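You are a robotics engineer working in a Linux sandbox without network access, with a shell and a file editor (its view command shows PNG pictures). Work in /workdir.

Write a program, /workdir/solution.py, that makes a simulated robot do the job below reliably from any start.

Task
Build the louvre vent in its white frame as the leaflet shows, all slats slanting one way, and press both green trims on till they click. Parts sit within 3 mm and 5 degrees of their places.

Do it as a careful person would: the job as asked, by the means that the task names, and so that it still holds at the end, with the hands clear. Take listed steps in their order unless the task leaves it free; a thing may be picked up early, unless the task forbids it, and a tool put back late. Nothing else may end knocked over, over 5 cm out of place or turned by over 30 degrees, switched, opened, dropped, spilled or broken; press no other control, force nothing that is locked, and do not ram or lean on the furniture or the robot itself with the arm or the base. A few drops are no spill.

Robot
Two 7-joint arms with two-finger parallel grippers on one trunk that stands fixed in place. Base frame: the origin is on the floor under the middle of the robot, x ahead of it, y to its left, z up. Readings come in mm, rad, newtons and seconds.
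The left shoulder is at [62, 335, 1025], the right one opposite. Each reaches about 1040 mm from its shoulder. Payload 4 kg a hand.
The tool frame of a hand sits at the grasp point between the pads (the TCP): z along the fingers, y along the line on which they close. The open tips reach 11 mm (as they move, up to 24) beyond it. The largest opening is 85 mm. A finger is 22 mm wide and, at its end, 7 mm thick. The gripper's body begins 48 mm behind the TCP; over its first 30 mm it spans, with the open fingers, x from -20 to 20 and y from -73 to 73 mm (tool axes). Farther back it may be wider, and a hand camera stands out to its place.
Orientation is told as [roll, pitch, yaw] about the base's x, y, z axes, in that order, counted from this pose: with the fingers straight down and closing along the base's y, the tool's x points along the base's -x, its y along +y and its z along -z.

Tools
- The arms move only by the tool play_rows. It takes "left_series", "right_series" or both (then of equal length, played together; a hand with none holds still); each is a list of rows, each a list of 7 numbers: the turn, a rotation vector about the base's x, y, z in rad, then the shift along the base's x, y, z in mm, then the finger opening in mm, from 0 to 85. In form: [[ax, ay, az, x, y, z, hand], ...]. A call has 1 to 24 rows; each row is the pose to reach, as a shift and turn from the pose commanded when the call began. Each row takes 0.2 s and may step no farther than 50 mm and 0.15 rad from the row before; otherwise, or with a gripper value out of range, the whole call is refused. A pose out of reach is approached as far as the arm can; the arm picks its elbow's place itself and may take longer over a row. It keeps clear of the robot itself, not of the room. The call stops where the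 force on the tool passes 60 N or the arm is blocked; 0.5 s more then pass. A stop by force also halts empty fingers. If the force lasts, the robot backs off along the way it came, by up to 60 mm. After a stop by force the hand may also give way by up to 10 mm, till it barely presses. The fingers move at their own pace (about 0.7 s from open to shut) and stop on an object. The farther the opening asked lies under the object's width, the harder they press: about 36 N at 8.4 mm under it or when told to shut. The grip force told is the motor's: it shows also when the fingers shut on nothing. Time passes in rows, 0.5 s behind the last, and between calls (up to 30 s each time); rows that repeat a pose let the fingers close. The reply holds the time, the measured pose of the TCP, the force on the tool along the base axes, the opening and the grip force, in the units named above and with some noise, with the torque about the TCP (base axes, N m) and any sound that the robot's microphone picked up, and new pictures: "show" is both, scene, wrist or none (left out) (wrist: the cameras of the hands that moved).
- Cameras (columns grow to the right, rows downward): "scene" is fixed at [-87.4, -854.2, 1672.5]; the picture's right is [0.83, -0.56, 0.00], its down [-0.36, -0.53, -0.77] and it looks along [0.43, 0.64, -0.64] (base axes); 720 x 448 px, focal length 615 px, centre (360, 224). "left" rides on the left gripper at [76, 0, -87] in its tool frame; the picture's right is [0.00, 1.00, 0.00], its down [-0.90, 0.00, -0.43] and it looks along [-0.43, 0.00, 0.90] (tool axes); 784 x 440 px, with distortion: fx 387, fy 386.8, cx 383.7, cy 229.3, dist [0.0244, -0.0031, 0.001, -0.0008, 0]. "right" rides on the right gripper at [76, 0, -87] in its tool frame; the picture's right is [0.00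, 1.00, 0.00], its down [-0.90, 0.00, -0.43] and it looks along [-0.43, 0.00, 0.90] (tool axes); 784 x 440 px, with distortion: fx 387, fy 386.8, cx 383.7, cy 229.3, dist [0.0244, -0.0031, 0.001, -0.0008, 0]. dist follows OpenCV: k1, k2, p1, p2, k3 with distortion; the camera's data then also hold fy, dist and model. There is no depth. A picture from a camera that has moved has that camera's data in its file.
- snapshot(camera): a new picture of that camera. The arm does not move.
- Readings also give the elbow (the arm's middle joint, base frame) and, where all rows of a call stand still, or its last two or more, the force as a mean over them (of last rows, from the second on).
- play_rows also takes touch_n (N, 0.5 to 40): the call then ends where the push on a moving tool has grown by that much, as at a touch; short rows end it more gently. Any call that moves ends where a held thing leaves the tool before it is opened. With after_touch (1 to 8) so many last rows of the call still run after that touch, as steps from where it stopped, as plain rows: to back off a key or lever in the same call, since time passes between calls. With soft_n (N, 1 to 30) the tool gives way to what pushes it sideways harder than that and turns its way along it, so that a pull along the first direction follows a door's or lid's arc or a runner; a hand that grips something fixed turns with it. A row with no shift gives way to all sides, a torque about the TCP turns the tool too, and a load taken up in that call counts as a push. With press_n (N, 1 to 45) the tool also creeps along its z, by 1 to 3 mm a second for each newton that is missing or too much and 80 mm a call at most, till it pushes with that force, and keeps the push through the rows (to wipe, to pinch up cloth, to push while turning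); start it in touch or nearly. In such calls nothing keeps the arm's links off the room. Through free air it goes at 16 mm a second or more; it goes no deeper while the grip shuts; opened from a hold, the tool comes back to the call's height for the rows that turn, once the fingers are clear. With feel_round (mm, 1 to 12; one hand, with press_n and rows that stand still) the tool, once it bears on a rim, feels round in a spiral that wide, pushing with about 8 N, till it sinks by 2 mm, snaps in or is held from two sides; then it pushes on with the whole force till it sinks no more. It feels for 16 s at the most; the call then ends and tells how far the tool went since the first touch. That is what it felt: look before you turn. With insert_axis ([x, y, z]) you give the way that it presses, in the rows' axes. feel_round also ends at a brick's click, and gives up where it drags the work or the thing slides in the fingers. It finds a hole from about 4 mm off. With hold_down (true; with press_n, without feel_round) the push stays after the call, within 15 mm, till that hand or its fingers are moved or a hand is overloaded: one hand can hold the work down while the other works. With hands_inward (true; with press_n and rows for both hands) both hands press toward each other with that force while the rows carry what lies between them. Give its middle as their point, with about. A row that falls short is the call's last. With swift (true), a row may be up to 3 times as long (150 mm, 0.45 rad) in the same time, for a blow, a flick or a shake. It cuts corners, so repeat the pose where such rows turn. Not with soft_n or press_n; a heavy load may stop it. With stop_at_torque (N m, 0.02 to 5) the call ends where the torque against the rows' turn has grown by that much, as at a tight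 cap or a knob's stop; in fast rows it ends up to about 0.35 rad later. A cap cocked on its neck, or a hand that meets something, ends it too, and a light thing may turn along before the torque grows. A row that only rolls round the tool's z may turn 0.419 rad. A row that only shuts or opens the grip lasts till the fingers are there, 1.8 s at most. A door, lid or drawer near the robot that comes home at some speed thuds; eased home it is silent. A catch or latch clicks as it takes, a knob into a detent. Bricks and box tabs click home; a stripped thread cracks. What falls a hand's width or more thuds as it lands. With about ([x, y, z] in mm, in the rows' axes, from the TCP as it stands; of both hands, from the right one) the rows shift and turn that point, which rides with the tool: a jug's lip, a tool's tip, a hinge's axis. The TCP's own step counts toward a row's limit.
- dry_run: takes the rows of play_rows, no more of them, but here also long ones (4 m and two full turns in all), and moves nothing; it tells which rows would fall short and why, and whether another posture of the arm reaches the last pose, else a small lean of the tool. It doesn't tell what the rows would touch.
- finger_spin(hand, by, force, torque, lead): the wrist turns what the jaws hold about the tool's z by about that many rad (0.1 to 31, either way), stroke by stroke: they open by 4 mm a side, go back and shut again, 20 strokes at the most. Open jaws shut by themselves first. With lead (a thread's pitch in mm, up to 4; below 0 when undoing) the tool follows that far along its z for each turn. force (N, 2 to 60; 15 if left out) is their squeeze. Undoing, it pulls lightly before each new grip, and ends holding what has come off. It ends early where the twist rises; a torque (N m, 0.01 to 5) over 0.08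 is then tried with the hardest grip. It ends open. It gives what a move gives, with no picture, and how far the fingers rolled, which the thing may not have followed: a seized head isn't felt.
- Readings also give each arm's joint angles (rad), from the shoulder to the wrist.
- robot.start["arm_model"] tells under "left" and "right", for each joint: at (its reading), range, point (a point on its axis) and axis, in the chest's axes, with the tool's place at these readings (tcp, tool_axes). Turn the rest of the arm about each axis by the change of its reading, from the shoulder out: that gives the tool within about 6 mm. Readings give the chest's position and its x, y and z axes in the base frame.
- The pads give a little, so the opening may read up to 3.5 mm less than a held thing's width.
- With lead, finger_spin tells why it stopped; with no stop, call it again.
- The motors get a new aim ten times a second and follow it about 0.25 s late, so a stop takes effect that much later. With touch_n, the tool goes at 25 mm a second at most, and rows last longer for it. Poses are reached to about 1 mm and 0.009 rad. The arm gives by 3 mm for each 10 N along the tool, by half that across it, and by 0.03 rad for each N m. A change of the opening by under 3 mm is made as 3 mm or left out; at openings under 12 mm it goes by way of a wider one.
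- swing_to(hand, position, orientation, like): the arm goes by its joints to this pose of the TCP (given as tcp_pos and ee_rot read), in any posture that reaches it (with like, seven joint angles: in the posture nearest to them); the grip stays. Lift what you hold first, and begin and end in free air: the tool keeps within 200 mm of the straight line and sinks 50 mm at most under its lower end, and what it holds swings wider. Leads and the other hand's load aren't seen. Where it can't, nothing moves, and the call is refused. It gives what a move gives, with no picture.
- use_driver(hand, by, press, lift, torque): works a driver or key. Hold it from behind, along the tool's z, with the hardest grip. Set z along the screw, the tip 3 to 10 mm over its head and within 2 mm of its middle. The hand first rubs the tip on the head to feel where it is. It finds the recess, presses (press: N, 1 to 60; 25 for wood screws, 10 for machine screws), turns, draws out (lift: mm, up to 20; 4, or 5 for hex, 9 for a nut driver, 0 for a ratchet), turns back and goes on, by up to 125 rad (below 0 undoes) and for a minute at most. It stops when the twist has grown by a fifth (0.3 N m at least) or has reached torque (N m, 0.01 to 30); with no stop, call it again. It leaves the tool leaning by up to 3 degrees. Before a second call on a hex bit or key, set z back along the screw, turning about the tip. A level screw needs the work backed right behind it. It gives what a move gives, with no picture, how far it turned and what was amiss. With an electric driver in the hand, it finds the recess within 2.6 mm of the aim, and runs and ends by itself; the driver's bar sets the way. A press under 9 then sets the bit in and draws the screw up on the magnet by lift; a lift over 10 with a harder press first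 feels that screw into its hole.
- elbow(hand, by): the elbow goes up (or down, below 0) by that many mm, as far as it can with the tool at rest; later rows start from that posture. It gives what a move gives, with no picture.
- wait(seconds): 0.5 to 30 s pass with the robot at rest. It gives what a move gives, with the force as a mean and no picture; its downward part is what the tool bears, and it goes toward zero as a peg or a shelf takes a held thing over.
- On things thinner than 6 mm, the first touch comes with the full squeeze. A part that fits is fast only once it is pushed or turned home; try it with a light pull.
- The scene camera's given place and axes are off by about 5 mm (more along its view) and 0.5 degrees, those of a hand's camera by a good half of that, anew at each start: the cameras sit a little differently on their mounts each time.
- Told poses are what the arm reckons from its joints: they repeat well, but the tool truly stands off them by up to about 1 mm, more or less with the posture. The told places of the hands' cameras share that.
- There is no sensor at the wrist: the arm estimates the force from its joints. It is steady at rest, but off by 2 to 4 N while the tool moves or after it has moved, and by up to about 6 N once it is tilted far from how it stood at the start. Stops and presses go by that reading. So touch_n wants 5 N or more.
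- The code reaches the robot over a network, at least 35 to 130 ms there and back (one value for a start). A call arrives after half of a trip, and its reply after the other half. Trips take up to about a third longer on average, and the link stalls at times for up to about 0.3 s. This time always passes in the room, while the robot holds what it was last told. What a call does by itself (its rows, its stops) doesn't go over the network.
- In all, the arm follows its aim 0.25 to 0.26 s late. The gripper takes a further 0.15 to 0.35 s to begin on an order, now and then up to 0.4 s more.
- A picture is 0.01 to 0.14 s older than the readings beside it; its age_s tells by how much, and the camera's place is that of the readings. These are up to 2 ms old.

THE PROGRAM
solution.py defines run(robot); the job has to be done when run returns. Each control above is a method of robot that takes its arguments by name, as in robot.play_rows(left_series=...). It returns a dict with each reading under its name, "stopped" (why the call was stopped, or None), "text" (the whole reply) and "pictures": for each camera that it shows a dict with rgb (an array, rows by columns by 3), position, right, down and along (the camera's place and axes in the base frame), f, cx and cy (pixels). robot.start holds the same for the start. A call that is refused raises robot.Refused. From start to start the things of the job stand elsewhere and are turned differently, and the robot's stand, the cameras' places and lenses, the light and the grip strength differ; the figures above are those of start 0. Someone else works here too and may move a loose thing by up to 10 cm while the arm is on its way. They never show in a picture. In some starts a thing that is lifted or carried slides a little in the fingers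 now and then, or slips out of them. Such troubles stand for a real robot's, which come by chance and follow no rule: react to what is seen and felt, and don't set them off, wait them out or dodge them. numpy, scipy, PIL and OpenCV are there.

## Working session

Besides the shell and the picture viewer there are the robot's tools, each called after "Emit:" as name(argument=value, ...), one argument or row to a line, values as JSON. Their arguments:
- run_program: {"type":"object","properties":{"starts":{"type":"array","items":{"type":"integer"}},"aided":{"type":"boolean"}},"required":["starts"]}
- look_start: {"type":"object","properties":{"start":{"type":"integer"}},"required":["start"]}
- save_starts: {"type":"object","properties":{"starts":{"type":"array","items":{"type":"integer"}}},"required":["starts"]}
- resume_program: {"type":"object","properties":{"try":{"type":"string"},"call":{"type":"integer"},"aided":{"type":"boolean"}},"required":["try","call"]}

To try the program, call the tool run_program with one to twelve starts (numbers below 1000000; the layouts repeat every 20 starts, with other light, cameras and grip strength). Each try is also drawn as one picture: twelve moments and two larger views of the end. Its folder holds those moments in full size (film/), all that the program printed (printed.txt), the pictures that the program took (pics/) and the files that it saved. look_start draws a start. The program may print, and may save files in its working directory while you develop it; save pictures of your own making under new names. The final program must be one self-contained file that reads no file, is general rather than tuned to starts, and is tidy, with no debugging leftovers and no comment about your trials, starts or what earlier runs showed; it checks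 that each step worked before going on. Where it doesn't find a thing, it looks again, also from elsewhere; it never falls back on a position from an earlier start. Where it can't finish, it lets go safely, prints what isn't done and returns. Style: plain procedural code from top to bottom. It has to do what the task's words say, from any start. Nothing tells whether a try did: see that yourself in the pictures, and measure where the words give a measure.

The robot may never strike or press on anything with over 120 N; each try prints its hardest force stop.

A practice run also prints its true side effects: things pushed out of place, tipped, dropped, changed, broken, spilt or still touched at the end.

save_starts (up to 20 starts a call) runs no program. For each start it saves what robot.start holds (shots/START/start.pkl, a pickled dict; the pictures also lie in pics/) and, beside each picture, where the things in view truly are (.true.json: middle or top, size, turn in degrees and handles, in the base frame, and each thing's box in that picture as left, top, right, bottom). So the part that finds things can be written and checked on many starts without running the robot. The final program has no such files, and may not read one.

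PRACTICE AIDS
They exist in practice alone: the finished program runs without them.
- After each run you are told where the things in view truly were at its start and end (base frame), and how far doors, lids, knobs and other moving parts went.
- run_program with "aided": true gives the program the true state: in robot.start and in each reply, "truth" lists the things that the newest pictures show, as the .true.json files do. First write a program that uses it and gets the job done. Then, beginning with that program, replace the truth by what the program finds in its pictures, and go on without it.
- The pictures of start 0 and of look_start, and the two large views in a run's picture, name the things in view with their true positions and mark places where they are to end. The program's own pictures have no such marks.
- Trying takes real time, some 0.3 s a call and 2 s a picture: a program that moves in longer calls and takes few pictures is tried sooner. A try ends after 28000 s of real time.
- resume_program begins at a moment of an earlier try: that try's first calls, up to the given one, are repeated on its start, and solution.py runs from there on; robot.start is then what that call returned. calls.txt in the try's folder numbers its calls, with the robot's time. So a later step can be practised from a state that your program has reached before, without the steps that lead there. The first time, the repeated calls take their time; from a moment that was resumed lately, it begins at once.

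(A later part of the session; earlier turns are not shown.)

```bash
cd /workdir && sed -n 1,300p src/e_job.py
```

```text
# ---------------------------------------------------------------- taking a part

BITES = {"screen": {0: 12.5}, "slat": {0: 16.0, 90: 8.0, -90: 8.0},   # how deep the fingers grip, by face
         **{kind: dict.fromkeys((0, 90, -90, 180), 9.5) for kind in ("holder", "trim")}}
LOWEST_GRIP = {"screen": 2.0, "holder": 31.0, "slat": 17.0, "trim": -1.0}   # lower, the fingertips hinder the fit
ENTRY = {"screen": 33.0, "holder": 33.0, "slat": 27.0, "trim": 6.4}   # from first contact to the seat
CIRCLE = {"screen": 1.8, "holder": 1.8, "slat": 1.0, "trim": 1.2}   # the radius by which it feels its way in
HOVER = {"screen": 75.0, "holder": 75.0, "slat": 42.0, "trim": 20.0}
TAKERS = {"screen": ["frame"], "holder": ["frame"], "slat": ["holder far", "holder near"], "trim": ["frame"]}
CARRY_HEIGHT = 92.0


def face_of(kind, side):
    """The pose of the face that a hand comes from (0: the top, 90 or -90: a side, 180: below), and its width."""
    lo, hi = SHAPES[kind]["boxes"][-1]
    width, height = (hi - lo)[[2, 0] if side % 180 else [0, 2]]
    return raised(pose((lo + hi) / 2, pitch=side), height / 2), width


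def grip_at(tips, yaw, bite, width):
    """The tool's pose with the shut fingertips sunk by the bite below a pose."""
    return raised(tips @ pose(yaw=yaw) @ FINGERS_DOWN, bite - tip_reach(width))


def surroundings(T, but=None):
    """Points on the known things near a pose."""
    points = np.concatenate([put(at, skin(form)) for form, at in known(but)])
    return points[norm(points - T[:3, 3], axis=1) < 210]


def room_below(tips, width, gap, points):
    """How far fingers that close from a gap to a width can sink below a pose till the hand touches."""
    across, along, up = put(inv(tips), points).T
    across, along, room = np.abs(across), np.abs(along), np.inf
    for k, (x, y, z) in enumerate(hand_boxes(gap)[:, 1] - (0, 0, tip_reach(gap))):
        below = (along < x + 1.5) & (across < y + 1.5) & (across > (width / 2 - 0.5 if k < 4 else -1))
        lowest = tips[2, 3] - np.abs(tips[2, :2]) @ (y, x) - tips[2, 2] * z
        room = min(room, -up[below].max(initial=-np.inf) - z, (lowest - table_height()) / tips[2, 2])
    return room


def handover_pose(giver, kind, side):
    """Where a part that is held by a side or from below shows its top to the other hand."""
    x, _, z = placed["frame"][:3, 3]
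    T = pose((max(x - 150, 430), 0, z + 160), roll=abs(side) / 2 * SIDE[giver]) @ pose(yaw=90)
    return T @ pose(yaw=0 if T[2, 0] * side > 0 else 180) @ inv(middle_of(kind))


def can_hand_over(hand, kind, along):
    return kind != "slat" or (hand == "left" and abs(along) > 14)


def plan_grip(name, goal, variety):
    """The easiest way to take a part as it lies, or None.

    It tells the hand, its pose in the part's axes, the side, the fingers' gap, whether they go down
    to a touch, and which way round the part is to end.
    """
    kind, T = kind_of(name), placed[name]
    points, reach, ways = surroundings(T, name), min(half_size(kind)[1] - 12, 100), []
    for side, bite in BITES[kind].items():
        face, width = face_of(kind, side)
        twists = range(-24, 25, 4) if side % 180 else range(-36, 37, 9)
        for along, lean, twist, (spare, full) in itertools.product(np.linspace(-reach, reach, 13), range(-30, 31, 10),
                                                                   twists, ((12, bite), (6, bite), (5, 6.5))):
            cost = abs(abs(along) - 36 * bool(side)) / 20 + abs(side) / 20
            cost += (abs(lean) + abs(twist)) / 8 + (12 - spare + bite - full) / 4 + variety * DICE.random()
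            if side or kind != "slat" or abs(along) < 28:
                ways.append((cost, side, face, width, along, lean, twist, spare, full))
    best = None
    for cost, side, face, width, along, lean, twist, spare, full in sorted(ways, key=lambda way: way[0]):
        if best and cost + 1.5 > best["cost"]:
            break
        tips = face @ pose((0, along, 0), roll=lean, pitch=twist)
        if (T @ tips)[2, 2] < 0.68:
            continue
        slope = np.sin(np.radians(abs(twist)))
        depth = min(full, SHAPES[kind]["boxes"][-1, 1, 0] * 2) if side % 180 else full
        span, low = width * np.cos(np.radians(twist)) + depth * slope, width / 2 * slope
        tips = tips @ pose((np.sign(twist) * depth * slope / 2, 0, -low))
        room = room_below(T @ tips, span, span + spare, points)
        if kind == "screen":
            room = min(room, 15 - (span + spare + 14) / 2 * slope - 11 * np.sin(np.radians(abs(lean))) - low)
        if room < (0.8 if side % 180 else 5):
            continue
        bite = min(full, room if room < 5 else room - 1.5)
        cost += (full - bite) / 4 + 2 * max(0.0, 3 - room)
        for hand, yaw, turn in itertools.product(OTHER, (90, 270), (0,) if side or kind == "holder" else (0, 180)):
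            grip, end, extra = grip_at(tips, yaw, bite, span), goal @ pose(yaw=turn), 0.0
            stops = [T @ grip, shifted(T @ grip, (0, 0, 90))]
            if not side:
                stops += [end @ grip, raised(end, HOVER[kind] + 20) @ grip]
                extra = 1000 * (kind == "slat" and hand == "left")
            elif can_hand_over(hand, kind, along):
                stops += [handover_pose(hand, kind, side) @ grip]
            else:
                extra = 6
            extra += 10 * sum(strain(hand, U) for U in stops) + 4 * (1 + stops[0][2, 2])
            extra += sum(norm(from_shoulder(hand, U)) / 400 - 0.3 * SIDE[hand] * U[1, 0] for U in stops[::2])
            if cost + extra < (best["cost"] if best else 60):
                best = {"cost": cost + extra, "hand": hand, "grip": grip, "side": side, "width": span,
                        "gap": span + spare, "touch": room < 5, "end": end}
                best["dbg"] = np.array([along, lean, twist, spare, room, bite, hand_yaw(T @ grip)])  #D
    log("  plan", name, *((best["cost"], best["hand"], "side", best["side"], best["dbg"]) if best else [None]))  #D
    return best


def holding(hand, width):
    return opening(hand) > 1 and abs(opening(hand) - width) < (2 if width < 5 else 5)


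def still_there(hand, name):
    """Whether a loose part lies between the open fingers as expected; notes where exactly."""
    kind, T = kind_of(name), placed[name]
    view, axes = look(hand), own_axes(inv(tool(hand)) @ T)
    U, match, _ = locate([view], dict(SHAPES[kind], colour=None), T, doubt_of(1, 1, 1, 0.5, 0.5, 0.5), known(name),
                         (axes[[0, 5]], axes[[1, 2]]), axes[:1])
    colour = colour_share(kind, [view], U, known(name))
    log("  still there", match, colour, offset(T, U))  #D
    if match > 0.6:
        placed[name] = T @ nudge(offset(T, U) * np.isin(range(6), axes[[0, 5]]))
    return (match > 0.35 and colour > 0.5) or (match > 0.7 and kind != "screen")   # a mesh has edges everywhere


def viewpoint(kind, at):
    """A pose behind a grip from which the camera sees a part's far end, or a slat's face."""
    back = max(75 if kind == "slat" else 95, (table_height() + 110 - at[2, 3]) / max(-at[2, 2], 0.1))
    aside = (0, -35 * np.sign(at[0, 1] - at[2, 1]), -back) if kind == "slat" else (-25, 0, -back)
    return at @ pose(aside)


def close_on(name, plan):
    """Brings the open fingers over a part and shuts them. Returns whether they hold it."""
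    hand, grip = plan["hand"], plan["grip"]
    go(hand, raised(placed[name] @ grip, -75), plan["gap"])
    if go(hand, raised(placed[name] @ grip, -32), step=20) and still_there(hand, name):
        at = placed[name] @ grip
        if plan["touch"]:
            if go(hand, raised(at, -4), touch_n=8):
                go(hand, raised(at, 4), step=0.8, touch_n=5)
        else:
            go(hand, at, touch_n=8)
        log("  at grip", offset(at, tool(hand)), bot["read"][hand + "_force"])  #D
        if offset(at, tool(hand))[2] > -4 and still_there(hand, name):
            set_fingers(hand, 0)
            log("  gap", opening(hand), bot["read"][hand + "_gripper_force"], bot["read"][hand + "_force"])  #D
            if holding(hand, plan["width"]):
                plan["width"], plan["grip"] = opening(hand), inv(placed[name]) @ tool(hand)
                return True
            set_fingers(hand, plan["gap"])
    go(hand, raised(bot["aim"][hand], -75))
    return False


def wipe_free(name):
    """Presses the shut fingertips on a part that no grip reaches, and wipes it toward free room."""
    kind, T = kind_of(name), placed[name]
    body, middle = put(T, skin(SHAPES[kind])), (T @ middle_of(kind))[:3, 3]
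    top = np.r_[middle[:2], body[norm((body - middle)[:, :2], axis=1) < 8, 2].max()]
    touches = [(hand, grip_at(pose(top, yaw=heading(T[:, 1])), yaw, 0, 0)) for hand in OTHER for yaw in (90, 270)]
    hand, touch = min(touches, key=lambda way: 300 * strain(*way) + norm(from_shoulder(*way)))
    points = np.concatenate([put(at, skin(form)) for form, at in known(name)])
    face, width = max((face_of(kind, side) for side in BITES[kind]), key=lambda face: (T @ face[0])[2, 2])
    nearest, fingers, ways = cKDTree(points), hand_shape(0, 5), []
    for turn, length in itertools.product(range(0, 360, 30), (25, 50, 90, 140)):
        way = put(pose(yaw=heading(T[:, 1]) + turn), (length, 0, 0))
        hits = sum(within(form, shifted(at, way * s + (0, 0, 1)), points, 0.3).sum()
                   for form, at in ((SHAPES[kind], T), (fingers, touch)) for s in np.linspace(0, 1, 12))
        room = np.minimum(nearest.query(body[::5] + way)[0], 25).mean()
        room += 15 * (room_below(levelled(kind, shifted(T, way)) @ face, width, width + 12, points) > 0.8)
        if not off_limits(pose(top + way * (1 + 90 / length))):
            ways.append((hits / 20 - room + length / 50 + 2 * DICE.random(), way))
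    way = min(ways, key=lambda way: way[0], default=(0, np.zeros(3)))[1]
    log("  DRAG", hand, way, min(w[0] for w in ways))  #D
    rest(OTHER[hand])
    if travel(hand, shifted(touch, (0, 0, 70)), 0) and go(hand, shifted(touch, (0, 0, 5)), touch_n=8):
        go(hand, shifted(touch, (0, 0, -8)), step=1, touch_n=5)
        start = bot["aim"][hand]
        play(hand, [shifted(start, way * s) for s in np.linspace(0, 1, 20)], press_n=5, soft_n=12)
        log("  dragged", (tool(hand) - touch)[:3, 3], bot["read"][hand + "_force"])  #D
        bot["aim"][hand] = tool(hand)
        placed[name] = shifted(T, (tool(hand) - touch)[:3, 3] * (1, 1, 0))
    go(hand, shifted(bot["aim"][hand], (0, 0, 70)))


def pick(name, goal, variety):
    """Takes a loose part. Returns the plan by which it is held, or None."""
    kind = kind_of(name)
    for _ in range(3):
        plan = plan_grip(name, goal, variety)
        if plan is None:
            wipe_free(name)
            return None
        hand = plan["hand"]
        if kind == "slat" and placed[name][2, 2] > 0.99 and not twisted(OTHER[hand]):
            travel(OTHER[hand], lookout(OTHER[hand], kind, goal), 85)
        else:
            rest(OTHER[hand])
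        if twisted(hand):
            rest(hand)
        travel(hand, viewpoint(kind, placed[name] @ plan["grip"]), max(60, plan["gap"]))
        match, T = refine(kind, [look(hand)], placed[name], known(name), (0,))
        moved = offset(placed[name], T)
        log("  near look", name, match, moved)  #D
        if match < 0.4:
            return None
        placed[name] = T
        if norm(moved) < 6:
            break
    return plan if close_on(name, plan) else None


def carry(kind, plan, T, height=CARRY_HEIGHT):
    """Moves the held part to a pose, but no lower than a height. Returns whether it is still held."""
    T = shifted(T, (0, 0, max(0.0, height - lowest_point(kind, T))))
    go(plan["hand"], T @ plan["grip"], step=22)
    return holding(plan["hand"], plan["width"])


def in_hand(plan):
    return tool(plan["hand"]) @ inv(plan["grip"])


def fingertips(plan):
    """Where the fingers end, in the held part's axes."""
    return put(plan["grip"], (0, 0, tip_reach(plan["width"])))


def lift(kind, plan):
    """Draws the held part out from under other things or away from the table's edge, then lifts it."""
    T, moving = in_hand(plan), ((SHAPES[kind], pose()), (hand_shape(plan["width"], 5), plan["grip"]))
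    points = surroundings(T)
    points = points[~within(SHAPES[kind], T, points, -0.3)]

    def hits(start, way, margin=-0.3):
        return sum(within(form, shifted(start, np.multiply(way, s)) @ at, points, margin).sum()
                   for form, at in moving for s in np.arange(1, 16) / 15)

    face = T @ face_of(kind, plan["side"])[0]
    ways = [np.array([0, 0, 30.0])] + [face[:3, :3] @ way for way in
                                       ((0, 0, 30), (28, 0, 5), (-28, 0, 5), (0, 40, 5), (0, -40, 5))]
    costs = [hits(T, way) + hits(shifted(T, way), (0, 0, 45)) + 1000 * (way[2] < 0) + 5 * k for k, way in enumerate(ways)]
    low, inward = shifted(T, (0, 0, 10)), np.array([(placed["frame"] - T @ middle_of(kind))[0, 3] - 130, 0, 0])
    log("  way out", np.array(costs))  #D
    if np.argmin(costs):
        go(plan["hand"], shifted(T, ways[np.argmin(costs)]) @ plan["grip"], step=6, touch_n=12)
    elif inward[0] > 20 and not hits(low, inward, -6):
        log("  INWARD", inward[0])  #D
        if go(plan["hand"], low @ plan["grip"]):
            go(plan["hand"], shifted(low, inward) @ plan["grip"], step=15)
    arm_drop(plan["hand"], kind)  #D
    return holding(plan["hand"], plan["width"]) and carry(kind, plan, in_hand(plan))


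def let_go(plan):
    set_fingers(plan["hand"], plan["width"] + 12)
    go(plan["hand"], raised(bot["aim"][plan["hand"]], -50), step=20)


def lay_down(kind, plan, origin):
    """Puts the held part on a free spot of the table: before the frame, or where it came from."""
    hand, face, spots = plan["hand"], face_of(kind, plan["side"]), []
    places = [placed["frame"] @ pose((x, y, 0), yaw=yaw) @ inv(face[0])
              for x, y, yaw in itertools.product((-140, -165, -190), range(-60, 101, 20), (0, 180))]
    if (origin @ face[0])[2, 2] > 0.99:
        places.append(origin)
    points = np.concatenate([put(at, skin(form)) for form, at in known()])
    half = (43 if kind == "screen" else face[1] / 2), half_size(kind)[1]
    for T in places:
        T = shifted(T, (0, 0, -lowest_point(kind, T)))
        free = norm(np.maximum(np.abs(put(inv(T @ face[0]), points)[:, :2]) - half, 0), axis=1).min()
        x, y, _ = (T - placed["frame"])[:3, 3]
        spots.append((5 * strain(hand, T @ plan["grip"]) + 100 / (min(free, 50) + 3) + abs(y) / 300 - x / 100, T))
    T = min(spots, key=lambda spot: spot[0])[1]
    log("  lay down", offset(placed["frame"], T))  #D
    if carry(kind, plan, in_hand(plan)) and carry(kind, plan, T):
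        go(hand, shifted(T, (0, 0, -2)) @ plan["grip"], step=5, touch_n=6)
    mislaid.append((kind, in_hand(plan)))
    let_go(plan)


def hand_over(kind, plan, goal):
    """Has the other hand take a part by its top. Returns the plan by which it is then held."""
    giver, taker = plan["hand"], OTHER[plan["hand"]]
    if not carry(kind, plan, handover_pose(giver, kind, plan["side"])):
        return plan
    T, held_at = in_hand(plan), fingertips(plan)[1]
    face, width = face_of(kind, 0)
    along = held_at - np.copysign(max(44 if kind == "slat" else 60, abs(held_at)), held_at)
    grip = grip_at(face @ pose((0, along, 0)), 90 if T[0, 1] > 0 else 270, BITES[kind][0], width)
    if (T @ grip)[0, 0] < 0:
        grip = grip @ pose(yaw=180)
    travel(taker, raised(T @ grip, -130), 60)
    go(taker, viewpoint(kind, T @ grip))
    views = [look(giver), look(taker)]
    poses = jittered(np.tile(T @ middle_of(kind), (5000, 1, 1)), (4, 5, 4, 3, 14, 10))
    middles = [T @ middle_of(kind)] + bred(kind, views, known(), poses)
    match, U = best_of(kind, views, known(), middles, T, resting=False)
```

```bash
cd /workdir && sed -n 300,600p src/e_job.py
```

```text
    match, U = best_of(kind, views, known(), middles, T, resting=False)
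    log("  in giver", match, offset(T, U))  #D
    note(kind, U, views)  #D
    if match < 0.35 or not holding(giver, plan["width"]) or norm(offset(T, U)) > 45:
        rest(taker)
        if match > 0.55 and norm(((U - T) @ middle_of(kind))[:3, 3]) < 20:   # it is held the other way round
            plan["grip"] = inv(U) @ tool(giver)
            plan["side"] = min(BITES[kind], key=lambda side: face_of(kind, side)[0][:3, 2] @ plan["grip"][:3, 2])
            log("  OTHER WAY UP", plan["side"])  #D
        return plan
    name = note_loose(kind, locate(views[1:], SHAPES[kind], U, doubt_of(1, 0.5, 0.5, 0.2, 0.5, 0.3), known())[0])
    ends = [goal @ pose(yaw=turn) for turn in ((0,) if kind == "holder" else (0, 180))]
    new = {"hand": taker, "grip": grip, "side": 0, "width": width, "gap": width + 22, "touch": False,
           "end": min(ends, key=lambda end: strain(taker, end @ grip) - 0.1 * SIDE[taker] * (end @ grip)[1, 0])}
    taken = close_on(name, new)
    del placed[name]
    if not taken:
        rest(taker)
        return plan
    set_fingers(giver, plan["width"] + 20)
    go(giver, raised(bot["aim"][giver], -90))
    rest(giver)
    return new


# ---------------------------------------------------------------- fitting a part

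def lookout(hand, kind, goal, busy=()):
    """Where a hand's camera sees both the frame and a part over its goal, clear of the busy hand's poses."""
    x, y, z = placed["frame"][:3, 3]
    if kind == "slat":
        spot = x, goal[1, 3] + 115 * SIDE[hand], z + 150
    else:
        spot = (x + goal[0, 3]) / 2, y + 200 * SIDE[hand], z + 200
    T = pose(spot, yaw=-90 * SIDE[hand]) @ pose(pitch=-14) @ FINGERS_DOWN
    while any(within(HAND, T, put(U, skin(HAND)[::9]), -15).any() for U in busy):
        T = shifted(T, (0, 15 * SIDE[hand], 0))
        log("  lookout shifted")  #D
    return T


def centred(grip):
    """A grip as it is once the pads have squared the part up between them."""
    pads = put(grip, (0, 0, 18))
    square = shifted(grip, -pads)
    turn = Rotation.align_vectors([[np.sign(grip[0, 1]), 0, 0]], [grip[:3, 1]])[0]
    return shifted(nudge(np.r_[0, 0, 0, turn.as_rotvec(degrees=True)]) @ square, pads * (0, 1, 1))


def measure(kind, plan):
    """Measures the held part against those that take it, in both hands' pictures, and corrects the grip.

    Returns whether the part was seen.
    """
    form, own, other = SHAPES[kind], look(plan["hand"]), look(OTHER[plan["hand"]])
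    guess = own["tool"] @ inv(centred(plan["grip"]))
    fixed, more = anchored(own, guess, [(form, guess)], TAKERS[kind])
    other = anchored(other, guess, [(form, guess)], TAKERS[kind])[0]
    guess = fixed["pose"] @ inv(own["pose"]) @ guess
    fits = []
    for slide, turn in ((0.7, 0.3), (2.5, 1.5), (7, 7)):
        T, _, doubt = locate([fixed, other], form, guess, doubt_of(0.2, slide, slide, turn, 0.3, 0.15), known(),
                             ([1, 2, 3], [1, 2, 3]))
        held = locate([fixed], form, T, doubt + doubt_of(0.1, 0.2, 0.2, 0.1, 0.1, 0.05), known(), (), (0,))[1]
        U, seen, left = locate([other], form, T, doubt + more + doubt_of(0.2, 0.2, 0.2, 0.1, 0.1, 0.1), known(), [[0, 5]])
        log("  held", kind, slide, held, seen, offset(guess, T), offset(T, U), np.sqrt(np.diag(left))[:3])  #D
        fits.append((min((held + seen) / 2, 1.5 * held, 1.5 * seen) - 0.01 * slide, U))
        if held > 0.6 and seen > 0.7:
            break
    match, T = max(fits, key=lambda fit: fit[0])
    note(kind, T, [fixed, other], guess=own["pose"] @ inv(fixed["pose"]) @ guess)  #D
    if match > 0.4:
        plan["grip"] = inv(T) @ own["tool"]
    return match > 0.4


def seated(hand, kind, goal):
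    """The part's pose if the cameras see it sit in its place, else None."""
    hands = [OTHER[hand]] if kind == "slat" else [hand, OTHER[hand]]
    views = [anchored(look(h), goal, [(SHAPES[kind], goal)], TAKERS[kind])[0] for h in hands]
    doubt = doubt_of(0.3 if kind == "slat" else 0.7, 0.7, 0.7, 0.3, 0.5, 0.3)
    fits = [locate(chosen, SHAPES[kind], goal, doubt, known(), ([2, 3], [0, 5], [1, 2]), (2,) if kind == "slat" else (1, 2))
            for chosen in [views] + [[view] for view in views]]
    T, match = fits[0][0], max(fits[0][1], np.mean([fit[1] for fit in fits[1:]]))
    log("  seated", kind, match, offset(goal, T), np.array([fit[1] for fit in fits]), marks_match(kind, views, T, known()))  #D
    note(kind, T, views)  #D
    return T if match > 0.4 and in_place(kind, T, goal) and marks_match(kind, views, T, known()) > -0.1 else None


def in_place(kind, T, goal):
    flips = [pose()] if kind == "holder" else [pose(), pose(yaw=180)]
    misses = [np.abs(offset(goal, T @ flip)) for flip in flips]
    return any((miss < (2, 2.5, 2.5, 1, 4, 1.5)).all() for miss in misses)


def enter(kind, plan, radius):
    """Lowers the held part into its place, circling by a radius where it first meets the others."""
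    hand, goal, grip = plan["hand"], plan["end"], plan["grip"]
    mouth = goal @ pose((-0.6 * np.sign(goal[2, 0]) * (kind == "slat"), 0, ENTRY[kind]))   # a slot's chamfer side
    circles = [mouth @ pose((radius * np.cos(t), radius * np.sin(t), 1.5 - 0.24 * t)) @ grip
               for t in np.linspace(0, 8 * np.pi, 24)]
    if not go(hand, raised(mouth, 3.5) @ grip, step=4, touch_n=12):
        return
    log("  before", offset(goal, in_hand(plan)), bot["read"][hand + "_force"])  #D
    if radius == 0 or not play(hand, circles, touch_n=15)["stopped"]:
        go(hand, raised(goal, -2) @ grip, step=5, touch_n=7)


def fit(kind, plan):
    """Brings the held part into its place. Returns whether it is there."""
    hand, goal = plan["hand"], plan["end"]
    plan["grip"] = taken = centred(plan["grip"])
    hover, here = raised(goal, HOVER[kind]), in_hand(plan)
    if kind == "slat" and abs(here[0, 1]) < 0.9:
        if not carry(kind, plan, pose(here[:3, 3], yaw=heading(goal[:, 1]) - 90)):
            return False
    if not carry(kind, plan, hover):
        return False

    def watch():
        travel(OTHER[hand], lookout(OTHER[hand], kind, goal, [T @ plan["grip"] for T in (hover, goal)]), 85)

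    for attempt in range(4):
        if not go(hand, hover @ plan["grip"], step=15):
            return False
        watch()
        if not holding(hand, plan["width"]):
            return False
        if not measure(kind, plan):
            continue
        log("  slid", offset(taken, plan["grip"]))  #D
        if norm(offset(taken, plan["grip"])[3:]) > 15 or fingertips(plan)[2] < LOWEST_GRIP[kind]:
            log("  JAM")  #D
            break
        watch()
        enter(kind, plan, CIRCLE[kind] * (attempt > 0 or kind != "slat"))
        log("  after", offset(goal, in_hand(plan)), bot["read"][hand + "_force"])  #D
        if not holding(hand, plan["width"]):
            return False
        if offset(goal, in_hand(plan))[2] < 8 and seated(hand, kind, goal) is not None:
            return True
        log("  MISS", kind)  #D
    go(hand, hover @ plan["grip"], step=15)
    return False


def press_trim(trim, clicks):
    """Presses on a trim's middle with the shut fingers. Returns whether the count of clicks has grown."""
    top = put(trim, (0, 0, 12))
    touches = {hand: raised(pose(top, yaw=-90 * SIDE[hand]) @ FINGERS_DOWN, -tip_reach(0)) for hand in OTHER}
    hand = min(OTHER, key=lambda h: 300 * strain(h, touches[h]) + norm((tool(h) - touches[h])[:3, 3]))
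    touch = touches[hand]
    rest(OTHER[hand])
    travel(hand, shifted(touch, (0, 0, 30)), 0)
    for force in (30, 40, 40):
        if go(hand, shifted(touch, (0, 0, 6))):
            play(hand, [shifted(touch, (0, 0, -depth)) for depth in np.linspace(-4, 36, 21)], touch_n=force)
        log("  press", force, bot["clicks"] > clicks, (tool(hand) - touch)[:3, 3], bot["read"][hand + "_force"])  #D
        if bot["clicks"] > clicks:
            break
    go(hand, shifted(touch, (0, 0, 60)))
    return bot["clicks"] > clicks


# ---------------------------------------------------------------- the job

STEPS = ["screen", "holder far", "holder near", *(f"slat {k}" for k in range(1, 9)), "trim far", "trim near"]


def slat_place(k):
    """Where a slat sits in slot k of both holders, as they stand."""
    seat = pose((0, FIRST_SLOT - SLOT_PITCH * k, 44), roll=SLANT) @ pose((0, -0.5, -SLOT_DEPTH), yaw=90)
    far, near = (placed[name][:3, 3] + placed[name][:3, :3] @ seat[:3, 3] for name in ("holder far", "holder near"))
    T = pose((far + near) / 2, yaw=heading(far - near))
    T[:3, :3] = T[:3, :3] @ seat[:3, :3]
    T[:3, 3] -= T[:3, 1] * ((T - placed["frame"])[:3, 3] @ placed["frame"][:3, 0]) * np.sign(T[0, 1])
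    return T


def place_of(name):
    kind, which = kind_of(name), name.split()[-1]
    if kind == "slat":
        return slat_place(int(which) - 1)
    x, z = {"screen": (0, FLOOR), "holder": (55, FLOOR), "trim": (54.5, POST_TOP + 1)}[kind]
    return placed["frame"] @ pose((x if which == "far" else -x, 0, z))


def next_part(kind, goal):
    """The name of the loose part to use next; None if none is found.

    A mislaid one comes first, unless it lies off the frame where no grip reaches it yet.
    """
    found = [find_again(*mislaid.pop(k)) for k in reversed(range(len(mislaid))) if mislaid[k][0] == kind]
    if not loose(kind) and not found:
        find_again(kind, None)
    names = sorted(loose(kind), key=lambda name: (
        name not in found, placed[name][0, 3] if kind == "slat" else norm((placed[name] - goal)[:3, 3])))
    for name in names:
        on_frame = (np.abs(offset(placed["frame"], placed[name])[:2]) < (85, 170)).all()
        if on_frame or plan_grip(name, goal, 0):
            return name
    return next(iter(names), None)


def put_in(source, goal, variety):
    """One attempt to bring a loose part to its place. Returns its pose there, or None."""
    kind = kind_of(source)
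    plan = pick(source, goal, variety)
    last = placed.pop(source)
    if plan is None:
        mislaid.append((kind, last))
        return None
    if lift(kind, plan):
        for _ in range(2):
            if plan["side"] and holding(plan["hand"], plan["width"]) and can_hand_over(plan["hand"], kind, plan["grip"][1, 3]):
                plan = hand_over(kind, plan, goal)
        if not plan["side"] and fit(kind, plan):
            let_go(plan)
            T = seated(plan["hand"], kind, plan["end"])
            if T is None:
                mislaid.append((kind, goal))
            return T
    if holding(plan["hand"], plan["width"]):
        rest(OTHER[plan["hand"]])
        lay_down(kind, plan, last)
    else:
        log("  LOST", kind, offset(placed["frame"], in_hand(plan)))  #D
        mislaid.append((kind, in_hand(plan)))
        let_go(plan)
    return None


def install(name):
    """Puts a part in its place, with new attempts after a miss or a drop. Returns whether it is there."""
    kind, goal, clicks = kind_of(name), place_of(name), bot["clicks"]
    checkpoint(name)  #D
    log("STEP", name)  #D
    for attempt in range(10):
        source = next_part(kind, goal)
        if source is None:
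            return False
        T = placed.pop(source) if in_place(kind, placed[source], goal) else put_in(source, goal, max(0, attempt - 1))
        if T is not None:
            placed[name] = T
            return kind != "trim" or press_trim(goal, clicks)
    return False


def disturbed_slat():
    """Looks at all slats again. Returns the name of one that no longer sits in its place, or None."""
    rest("right")
    for name in [name for name in STEPS if kind_of(name) == "slat"]:
        last = placed.pop(name)
        travel("left", lookout("left", "slat", last), 85)
        T = seated("right", "slat", place_of(name))
        if T is None:
            log("  DISTURBED", name)  #D
            mislaid.append(("slat", last))
            return name
        placed[name] = T
    return None


def build():
    """Does the steps in their order, and checks the slats before the trims go on. Returns the steps left."""
    to_do, repairs = list(STEPS), 0  #R to_do, repairs = [n for n in STEPS[:STOP] if n not in placed], 0
    while to_do:
        if to_do[0] == "trim far" and (name := disturbed_slat()):
            to_do.insert(0, name)
            repairs += 1
        if repairs > 4 or not install(to_do[0]):
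            break
        to_do.pop(0)
    return to_do


def run(robot):
    bot.update(robot=robot, read=dict(robot.start), grip={hand: 85 for hand in OTHER},
               mount={hand: MOUNT for hand in OTHER}, aim={}, clicks=0)
    to_do, overviews = STEPS, find_frame()  #R to_do, overviews = STEPS, resume() if RESUME else find_frame()
    if "frame" in placed:
        survey(overviews)  #R RESUME or survey(overviews)
        to_do = build()
    for hand in OTHER:
        rest(hand)
    print("Not done: " + ", ".join(to_do) if to_do else "The vent is built.")
```

```bash
cd /workdir && cat dev/x_inj.py && cat dev/build.sh dev/final.sh dev/ev dev/lg && tail -30 runs/031_start0/printed.txt && tail -5 runs/031_start0/calls.txt
```

```text
_rng = {}
def _plan(kind):
    if "r" not in _rng:
        r = _rng["r"] = np.random.default_rng(int(bot["robot"].start["pictures"]["left"]["rgb"].sum()) + SEED)
        _rng["n"] = {}
        _rng["when"] = {"screen": [r.choice([1, 9], p=[0.25, 0.75])], "holder": [r.integers(1, 5)], "slat": [r.integers(1, 5), r.integers(6, 10)], "trim": [r.integers(1, 5)]}
        log("DROP PLAN", _rng["when"])
    _rng["n"][kind] = _rng["n"].get(kind, 0) + 1
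    if _rng["n"][kind] in _rng["when"][kind]:
        rows = int(_rng["r"].integers(3, 36 if kind == "slat" else 20)); log("drop at", rows)
        return rows
DROP["plan"] = _plan
SEED = 5
#!/bin/bash
# usage: build.sh [extra file]  (dev build)
cd /workdir
cat src/a_geo.py dev/debug.py src/b_vis.py src/c_mot.py $(ls src/d_*.py src/e_*.py) $1 | sed -E 's/^( *)[^ ].*  #R (.*)$/\1\2/' > solution.py
python3 -m py_compile solution.py
#!/bin/bash
cd /workdir
cat src/a_geo.py src/b_vis.py src/c_mot.py $(ls src/d_*.py src/e_*.py) | grep -v '  #D$' | sed -E 's/  #R .*$//' > solution.py
python3 -m py_compile solution.py; python3 -m pyflakes solution.py 2>/dev/null; wc -l solution.py
#!/bin/bash
# events of a run
for d in /workdir/runs/$1*/; do echo "== $(basename $d) $(cat $d/printed.txt | tail -2 | tr '\n' ' ' | cut -c1-200)"; grep "LOST\|FOUND\|not found\|CLOSE\|SHORT\|lay down\|in giver\|plan.*None\|JAM\|UNTW\|REFUS\|lookout sh\|side -\?90\|side 180\|DISTURBED\|PUSHING\|OTHER WAY\|NUDGE\|DRAG\|MISS\|MOVED\|SURVEY\|out of reach\|blocked" $d/log.txt | sed 's/np.float64//; s/array//; s/  */ /g' | cut -c1-125 | head -${2:-40}; done
#!/bin/bash
# lg RUN [from-pattern] [exclude]
f=$(ls -d /workdir/runs/$1* | head -1)/log.txt
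sed -n "/${2:-STEP}/,\$p" $f | grep -v "${3:-anchor\|refine\|fallen\|bred\|way out\|still there}" | cut -c1-150
Traceback (most recent call last):
  File "solution.py", line 1673, in run
    to_do = build()
  File "solution.py", line 1661, in build
    if repairs > 4 or not install(to_do[0]):
                          ~~~~~~~^^^^^^^^^^
  File "solution.py", line 1632, in install
    T = placed.pop(source) if in_place(kind, placed[source], goal) else put_in(source, goal, max(0, attempt - 1))
                                                                        ~~~~~~^^^^^^^^^^^^^^^^^^^^^^^^^^^^^^^^^^^
  File "solution.py", line 1607, in put_in
    if not plan["side"] and fit(kind, plan):
                            ~~~^^^^^^^^^^^^
  File "solution.py", line 1519, in fit
    if not measure(kind, plan):
           ~~~~~~~^^^^^^^^^^^^
  File "solution.py", line 1445, in measure
    form, own, other = SHAPES[kind], look(plan["hand"]), look(OTHER[plan["hand"]])
                                     ~~~~^^^^^^^^^^^^^^
  File "solution.py", line 609, in look
    view = view_of(play(hand, [bot["aim"][hand]], show="wrist")["pictures"][hand])
                   ~~~~~~~~~~~~~~~~~~~~~~~~~~~~~~~~~~~~~~~~~~~~~~~~~~~~~~~~^^^^^^
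KeyError: 'left'
46 109.8 s play_rows
47 110.6 s play_rows
48 112.9 s play_rows
49 114.3 s play_rows
50 115.9 s play_rows
```

```bash
cd /workdir && dev/lg 031_start9 "lay down" anchor | cut -c1-200 | head -150
```

```text
[415 956]   lay down [-140.    0.    0.    0.    0.  180.]
[418 967]    reply play_rows ["stopped in row 21 (right hand): TOUCH"]
[430 990]     bred [0.62 0.62 0.61 0.6  0.59 0.58]
[430 990]     fallen slat 0.51 0.00 0.33 False True [-140.88   16.55    0.68   -0.26    0.15    0.21]
[430 990]     fallen slat 0.62 0.00 0.32 False True [-141.     24.84    0.46    0.32    0.29    0.26]
[430 990]     fallen slat 0.48 0.00 0.18 False True [-134.96   17.53    2.93   -2.98   -6.79    1.51]
[430 990]     fallen slat 0.45 0.00 0.07 False True [-130.58   13.22    4.85   -4.88  -12.07    2.6 ]
[430 990]   not found slat 0.00 [-140.88   16.55    0.68   -0.26    0.15    0.21] up [-0. -0.  1.]
[439 1015]     bred [0.6  0.6  0.6  0.59 0.57 0.56]
[439 1015]     fallen slat 0.38 0.00 0.17 False True [-140.67   12.89    1.23   -0.18    0.12    0.22]
[439 1015]     fallen slat 0.59 0.00 0.17 False True [-140.76   23.79    1.1     0.07    0.15    0.03]
[439 1015]     fallen slat 0.43 0.00 0.16 False True [-134.12   29.4     6.74    6.73   -6.01   -2.81]
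[439 1015]   not found slat 0.00 [-140.76   23.79    1.1     0.07    0.15    0.03] up [-0.  0.  1.]
[447 1036]     refine trim 0.94 0.98 0.30 [ -77.04 -210.79   -0.29    0.14    0.16  -91.32] [0.22 0.23 0.19]
[447 1036]     bred [0.51 0.51 0.49 0.49 0.47 0.46]
[447 1036]     fallen slat 0.13 0.00 0.00 False True [-139.95  -96.69    0.91   -0.29    0.08    0.7 ]
[447 1036]     fallen slat 0.26 0.00 0.69 False True [  0.64 -73.9   23.33 -23.17  49.74  77.21]
[447 1036]     fallen slat 0.38 0.00 0.89 False True [-261.82  -75.52   -0.28   -0.62   10.67    0.27]
[447 1036]     fallen slat 0.32 0.00 0.89 False True [-261.65 -161.31    0.1    -0.35   10.75    0.17]
[447 1036]     fallen slat 0.33 0.00 0.89 False True [-261.8  -149.33   -0.15    0.01   10.67   -0.01]
[447 1036]     fallen slat 0.13 0.00 0.81 False True [-264.12  -75.64    5.37   -4.86   22.72   -3.37]
[447 1036]     fallen slat 0.38 0.00 0.89 False True [-261.9   -75.45   -0.42   -0.44   10.57    0.18]
[447 1036]     fallen slat 0.12 0.00 0.88 False True [-258.89  -74.43   -4.73    1.36    1.92   -1.03]
[447 1036]     fallen slat 0.07 0.00 0.83 False True [-260.31  -74.17   -8.32   -2.29   -0.21  -11.01]
[447 1036]     fallen slat 0.05 0.00 0.46 False True [-247.86  -71.88   -0.34   -7.46    8.55   -9.63]
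[447 1036]     fallen slat 0.07 0.00 0.91 False False [-255.52  -74.48   10.55    6.06   -1.64    6.48]
[447 1036]     fallen slat 0.35 0.00 0.91 False True [-262.05  -75.84   -0.9    -0.15    1.      0.08]
[447 1036]     fallen slat 0.10 0.00 0.90 False True [-257.24  -76.54   -0.2    -2.75   -6.73   -3.22]
[447 1036]     fallen slat 0.11 0.00 0.91 False True [-262.2   -74.83    2.56    1.64    2.31   -3.01]
[447 1036]     fallen slat 0.09 0.00 0.90 False True [-268.64  -76.93   -1.2    -1.97    5.35   -0.95]
[447 1036]     fallen slat 0.11 0.00 0.71 False True [-253.81  -74.88    2.96   -0.      8.97    6.62]
[447 1036]     fallen slat 0.11 0.00 0.81 False True [-259.34  -75.76   -9.61    0.01    5.86    6.08]
[447 1036]     fallen slat 0.30 0.00 0.93 False False [-257.01  -75.09    5.42   -1.51   10.94    0.82]
[447 1036]     fallen slat 0.38 0.00 0.89 False True [-261.93  -75.44   -0.49   -0.42   10.53    0.17]
[447 1036]     fallen slat 0.37 0.00 0.89 False True [-261.95  -75.53   -0.6     0.07    6.49   -0.09]
[447 1036]     fallen slat 0.09 0.00 0.76 False True [-254.75  -74.71    1.79   -3.82    6.55   -5.3 ]
[447 1036]     fallen slat 0.12 0.00 0.70 False True [-256.19  -69.52   -5.8     5.77    5.95   -1.24]
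[447 1036]     fallen slat 0.35 0.00 0.91 False True [-262.08  -75.75   -0.97    0.04    1.     -0.03]
[447 1036]     fallen slat 0.38 0.00 0.89 False True [-261.96  -75.67   -0.62   -0.36    6.48    0.17]
[447 1036]     fallen slat 0.18 0.00 0.67 False True [-259.34  -74.69   -4.8    -0.66   14.61    0.26]
[447 1036]     fallen slat 0.37 0.00 0.88 False True [-261.93  -75.16   -0.39   -0.64   15.5     0.16]
[447 1036]     fallen slat 0.10 0.00 0.73 False True [-256.2   -75.92    1.09   -5.57   10.53   -1.14]
[447 1036]     fallen slat 0.38 0.00 0.89 False True [-261.94  -75.64   -0.57   -0.24    6.53    0.09]
[447 1036]     fallen slat 0.08 0.00 0.88 False True [-263.29  -77.88   -8.11   -7.31    7.87   -2.1 ]
[447 1036]     fallen slat 0.10 0.00 0.81 False True [-262.63  -76.61   -0.25   -7.58   17.37   -2.61]
[447 1036]     fallen slat 0.37 0.00 0.89 False True [-261.98  -75.54   -0.66    0.07    6.44   -0.09]
[447 1036]     fallen slat 0.35 0.00 0.91 False True [-261.9   -75.92   -0.59   -0.4     1.02    0.2 ]
[447 1036]     fallen slat 0.37 0.00 0.89 False True [-261.89  -75.38   -0.41   -0.32   10.6     0.12]
[447 1036]     fallen slat 0.37 0.00 0.88 False True [-261.98  -75.14   -0.48   -0.6    15.55    0.15]
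[447 1036]     fallen slat 0.38 0.00 0.89 False True [-261.88  -75.5    -0.38   -0.59   10.63    0.25]
[447 1036]   not found slat 0.38 [-261.9   -75.45   -0.42   -0.44   10.57    0.18] up [-0.18 -0.01  0.98]
[455 1067]     bred [0.43 0.42 0.42 0.41 0.41 0.4 ]
[455 1067]     fallen slat 0.26 0.00 0.43 False True [-262.14  -91.25    0.68    0.02   10.96   -0.09]
[455 1067]     fallen slat 0.37 0.00 0.00 False False [-109.99 -193.72   55.2   -16.74   18.9    33.45]
[455 1067]     fallen slat 0.62 0.00 0.36 False True [-140.84   24.42    1.26    0.13   -1.25    0.34]
[455 1067]     fallen slat 0.68 0.00 0.00 False False [ -94.45 -214.02   56.04  -17.88   11.42   33.72]
[455 1067]     fallen slat 0.39 0.00 0.00 False False [-106.31 -198.52   43.38   -6.01   13.39   34.31]
[455 1067]     fallen slat 0.40 0.00 0.99 False True [-387.59 -142.81    3.24    0.13   92.2    -0.08]
[455 1067]     fallen slat 0.41 0.00 0.99 False True [-387.28   -5.5     3.42    0.26   92.33    0.01]
[455 1067]     fallen slat 0.13 0.00 0.92 False True [-321.04   10.55    1.2   -69.03   70.12   68.98]
[455 1067]   not found slat 0.00 [-387.59 -142.81    3.24    0.13   92.2    -0.08] up [-1.    0.   -0.04]
[463 1088]     refine trim 0.90 0.99 0.30 [-39.97 201.99   0.07  -0.06  -0.08 -90.03] [0.06 0.14 0.13]
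[463 1088]     bred [0.6  0.59 0.59 0.59 0.58 0.55]
[463 1088]     fallen slat 0.19 0.00 0.04 False True [-141.26  112.86    0.07   -0.45   -0.06    0.46]
[463 1088]     fallen slat 0.79 0.00 0.19 False True [-140.83   23.14    0.53   -0.49    0.2     0.04]
[463 1088]     fallen slat 0.79 0.00 0.19 False True [-140.8    23.19    0.59   -0.46    0.16    0.05]
[463 1088]     fallen slat 0.52 0.00 0.09 False True [-133.81   34.2     5.73    5.27   -6.72   -1.92]
[463 1088]     fallen slat 0.49 0.00 0.32 False True [-141.46   26.03   -0.95    2.19    4.     -0.67]
[463 1088]     fallen slat 0.27 0.00 0.01 False True [-140.14   11.86    3.31    0.39   13.29   -0.08]
[463 1088]     fallen slat 0.44 0.00 0.07 False True [-143.85   19.32   -3.11   -5.69    5.13   -0.61]
[463 1088]     fallen slat 0.51 0.00 0.23 False True [-139.19   21.91    4.7    -3.39    0.1     1.53]
[463 1088]     fallen slat 0.46 0.00 0.33 False True [-123.48   28.77   -0.92    1.59  -27.34   -0.53]
[463 1088]     fallen slat 0.73 0.00 0.22 False True [-140.53   22.74    1.11   -1.24   -0.25    0.08]
[463 1088]     fallen slat 0.31 0.00 0.12 False True [-138.39   17.94   -2.62   -3.23   -1.94    4.11]
[463 1088]     fallen slat 0.34 0.00 0.27 False True [-141.99   34.95    2.09   -0.6     4.92   -2.56]
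[463 1088]     fallen slat 0.80 0.00 0.18 False True [-140.9    23.34    0.3    -0.12    0.27   -0.01]
[463 1088]     fallen slat 0.27 0.00 0.04 False True [-134.09   30.82   -0.22    1.53   -1.97    3.62]
[463 1088]     fallen slat 0.58 0.00 0.11 False True [-134.81   33.55    4.4     1.8    -5.78   -0.19]
[463 1088]     fallen slat 0.27 0.00 0.26 False False [-149.28   24.63    6.32   -2.39   12.8    -4.04]
[463 1088]     fallen slat 0.79 0.00 0.19 False True [-140.83   23.11    0.53   -0.53    0.2     0.04]
[463 1088]     fallen slat 0.39 0.00 0.22 False True [-137.17   25.72   -4.43   -5.53   -4.12   -1.45]
[463 1088]     fallen slat 0.27 0.00 0.09 False True [-139.18   17.54   -4.48    6.84  -10.87    3.66]
[463 1088]     fallen slat 0.38 0.00 0.10 False True [-143.25   25.1    -2.35   -1.41    2.52    2.14]
[463 1088]     fallen slat 0.79 0.00 0.19 False True [-140.84   23.11    0.5    -0.52    0.21    0.04]
[463 1088]     fallen slat 0.43 0.00 0.33 False True [-140.74   26.27   -0.33    0.54    2.79   -0.85]
[463 1088]     fallen slat 0.31 0.00 0.11 False True [-144.88   23.3    -2.28    1.24    3.51   -0.48]
[463 1088]     fallen slat 0.40 0.00 0.06 False True [-136.53   23.66   -4.51    2.85  -11.69    0.61]
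[463 1088]     fallen slat 0.65 0.00 0.28 False True [-140.26   23.38    2.32   -0.86   -0.76    0.09]
[463 1088]     fallen slat 0.35 0.00 0.10 False True [-140.21   15.61   -4.1    -0.11   -1.54   -1.93]
[463 1088]     fallen slat 0.46 0.00 0.03 False True [-143.68   16.62   -8.19   -2.94   -0.29    1.1 ]
[463 1088]     fallen slat 0.27 0.00 0.12 False True [-143.59   22.09    0.54   -1.64   11.54   -3.23]
[463 1088]     fallen slat 0.40 0.00 0.35 False True [-141.61   22.98    2.77   -2.91    4.     -0.79]
[463 1088]     fallen slat 0.30 0.00 0.20 False True [-143.42   19.44    0.08    3.09    0.6     1.35]
[463 1088]     fallen slat 0.52 0.00 0.35 False True [-141.33   23.56   -0.37    0.65    4.16   -0.18]
[463 1088]     fallen slat 0.28 0.00 0.16 False True [-144.6    33.6    -2.19    0.97    6.99    2.81]
[463 1088]     fallen slat 0.79 0.00 0.19 False True [-140.81   23.28    0.54   -0.33    0.16    0.04]
[463 1088]     fallen slat 0.25 0.00 0.15 False False [-133.95   12.6     6.63    0.2   -14.69   -7.85]
[463 1088]   FOUND slat 0.80 [-140.9    23.34    0.3    -0.12    0.27   -0.01] up [-0. -0.  1.]
[471 1118]     bred [0.63 0.63 0.62 0.61 0.61 0.6 ]
[471 1118]     fallen slat 0.66 0.00 0.24 False True [-140.77   23.49    0.99   -0.06    0.16   -0.  ]
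[471 1118]     fallen slat 0.65 0.00 0.24 False True [-140.77   23.54    0.99    0.03    0.15   -0.01]
[471 1118]     fallen slat 0.51 0.00 0.18 False True [-139.74   28.11    4.37    3.7     0.7    -0.95]
[471 1118]     fallen slat 0.47 0.00 0.09 False True [-134.76   30.49    5.3     7.01   -5.72   -2.7 ]
[471 1118]   not found slat 0.00 [-140.77   23.49    0.99   -0.06    0.16   -0.  ] up [-0. -0.  1.]
[479 1141]     bred [0.56 0.56 0.55 0.54 0.54 0.52]
[479 1141]     fallen slat 0.12 0.00 0.00 False True [-240.98    2.82   -0.23   -0.01   -1.31    0.04]
[479 1141]     fallen slat 0.50 0.00 0.28 False True [-141.28   23.88   -1.6     0.1    -0.95    0.5 ]
[479 1141]     fallen slat 0.42 0.00 0.20 False True [-142.65   27.03    1.21    1.05    0.21    0.45]
[479 1141]     fallen slat 0.44 0.00 0.41 False True [-139.22   23.43    3.29   -0.7    -4.98    0.18]
[479 1141]     fallen slat 0.36 0.00 0.43 False True [-133.36   22.92   -0.71    0.19  -10.85   -0.51]
[479 1141]     fallen slat 0.13 0.00 0.99 False True [-370.84   69.11    2.14   -0.04   92.6    -0.25]
[479 1141]     fallen slat 0.07 0.00 0.99 False True [-373.5   -69.55    1.4     1.91   90.3    -2.69]
[479 1141]     fallen slat 0.13 0.00 0.95 False True [-321.53  129.03    0.83   68.52   71.1   -68.98]
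[479 1141]   not found slat 0.00 [-373.5   -69.55    1.4     1.91   90.3    -2.69] up [-1.   -0.01 -0.01]
[488 1168]     bred [0.71 0.71 0.71 0.69 0.69 0.66]
[488 1168]     fallen slat 0.91 0.00 0.00 True True [-60.68  -4.63   0.56  -0.03  -1.09  -0.03]
[488 1168]     fallen slat 0.69 0.00 0.26 False True [-140.85   23.78    1.17   -0.36    0.42    0.52]
[488 1168]     fallen slat 0.67 0.00 0.26 False True [-140.8    23.46    1.39   -0.46    0.55    0.54]
[488 1168]     fallen slat 0.47 0.00 0.14 False True [-132.46   17.58    1.12   -0.32  -11.64    0.35]
[488 1168]   not found slat 0.00 [-140.85   23.78    1.17   -0.36    0.42    0.52] up [-0.01 -0.01  1.  ]
[496 1189]     bred [0.6  0.6  0.59 0.58 0.58 0.57]
[496 1189]     fallen slat 0.09 0.00 0.00 False True [-150.03  -10.01   -0.66    0.42   -1.16    0.48]
[496 1189]     fallen slat 0.64 0.00 0.32 False True [-140.87   24.35    0.58   -0.12    0.05    0.4 ]
[496 1189]     fallen slat 0.50 0.00 0.17 False True [-130.38   15.84    2.45   -3.65  -13.9     1.87]
[496 1189]     fallen slat 0.38 0.00 0.95 False True [-302.08   53.39    2.6     0.22   92.22   -0.16]
[496 1189]     fallen slat 0.29 0.00 0.97 False True [-302.95  -67.29    1.09    0.59   93.47    0.65]
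[496 1189]   not found slat 0.00 [-302.95  -67.29    1.09    0.59   93.47    0.65] up [-1.    0.01 -0.06]
[505 1213]     refine trim 0.96 0.99 0.30 [-40.17 202.08   0.03   0.08  -0.02 -90.08] [0.12 0.17 0.16]
[505 1213]     bred [0.53 0.47 0.46 0.45 0.44 0.44]
[505 1213]     fallen slat 0.09 0.00 0.00 False True [-41.25 258.85   1.05   1.45   1.38 -90.07]
[505 1213]     fallen slat 0.16 0.00 0.95 False True [ 11.38 151.05  32.5   41.93  13.74 -67.01]
[505 1213]     fallen slat 0.19 0.00 0.98 True True [ 18.49 126.24  19.79  16.77 -34.36  73.52]
[505 1213]     fallen slat 0.44 0.00 0.00 False True [-98.4  219.09   3.29 -15.87 -17.27 -88.5 ]
[505 1213]     fallen slat 0.45 0.00 0.00 False True [-89.87 218.65   3.19 -15.92 -17.7  -88.53]
[505 1213]   not found slat 0.16 [ 11.38 151.05  32.5   41.93  13.74 -67.01] up [-0.53  0.4   0.75]
[514 1236]     refine trim 0.97 0.99 0.30 [ -77.43 -210.72   -0.01    0.14    0.2   -91.18] [0.1  0.15 0.15]
[514 1236]     bred [0.48 0.48 0.48 0.46 0.45 0.45]
[514 1236]     fallen slat 0.36 0.00 0.00 False True [ -49.18 -240.85   -0.26   -2.19   -2.01  -91.03]
[514 1236]     fallen slat 0.57 0.00 0.00 True True [-115.7  -224.94   -0.56   66.5   -67.73   69.66]
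[514 1236]     fallen slat 0.35 0.00 0.02 False True [-120.9  -269.72    6.7   -67.75  -70.87  -72.2 ]
[514 1236]     fallen slat 0.48 0.00 0.00 False True [ -73.79 -226.65    0.45   62.66   65.93  -73.18]
[514 1236]     fallen slat 0.34 0.00 0.24 False False [ -59.97 -273.34   24.87    3.42   -8.37   89.19]
[514 1236]   not found slat 0.00 [ -59.97 -273.34   24.87    3.42   -8.37   89.19] up [ 0.13 -0.05  0.99]
[522 1260]     bred [0.59 0.59 0.57 0.5  0.49 0.48]
[522 1260]     fallen slat 0.46 0.00 0.98 False True [-0.29 -6.37  1.53  0.38 -0.49 -0.03]
[522 1260]     fallen slat 0.54 0.00 0.11 False True [-138.59   22.28    0.3    -0.83   -3.38    0.78]
[522 1260]     fallen slat 0.49 0.00 0.08 False True [-129.7    17.55    1.84   -0.14  -15.25    0.29]
[522 1260]     fallen slat 0.28 0.00 0.99 False False [124.58 -30.71  28.56  -0.87  50.83  19.1 ]
[522 1260]     fallen slat 0.35 0.00 0.41 False True [138.65  73.71   3.63  -1.13 -40.04   0.06]
[522 1260]     fallen slat 0.35 0.00 0.99 True True [-0.35 -1.86 -1.58  3.63 -2.1   7.89]
```

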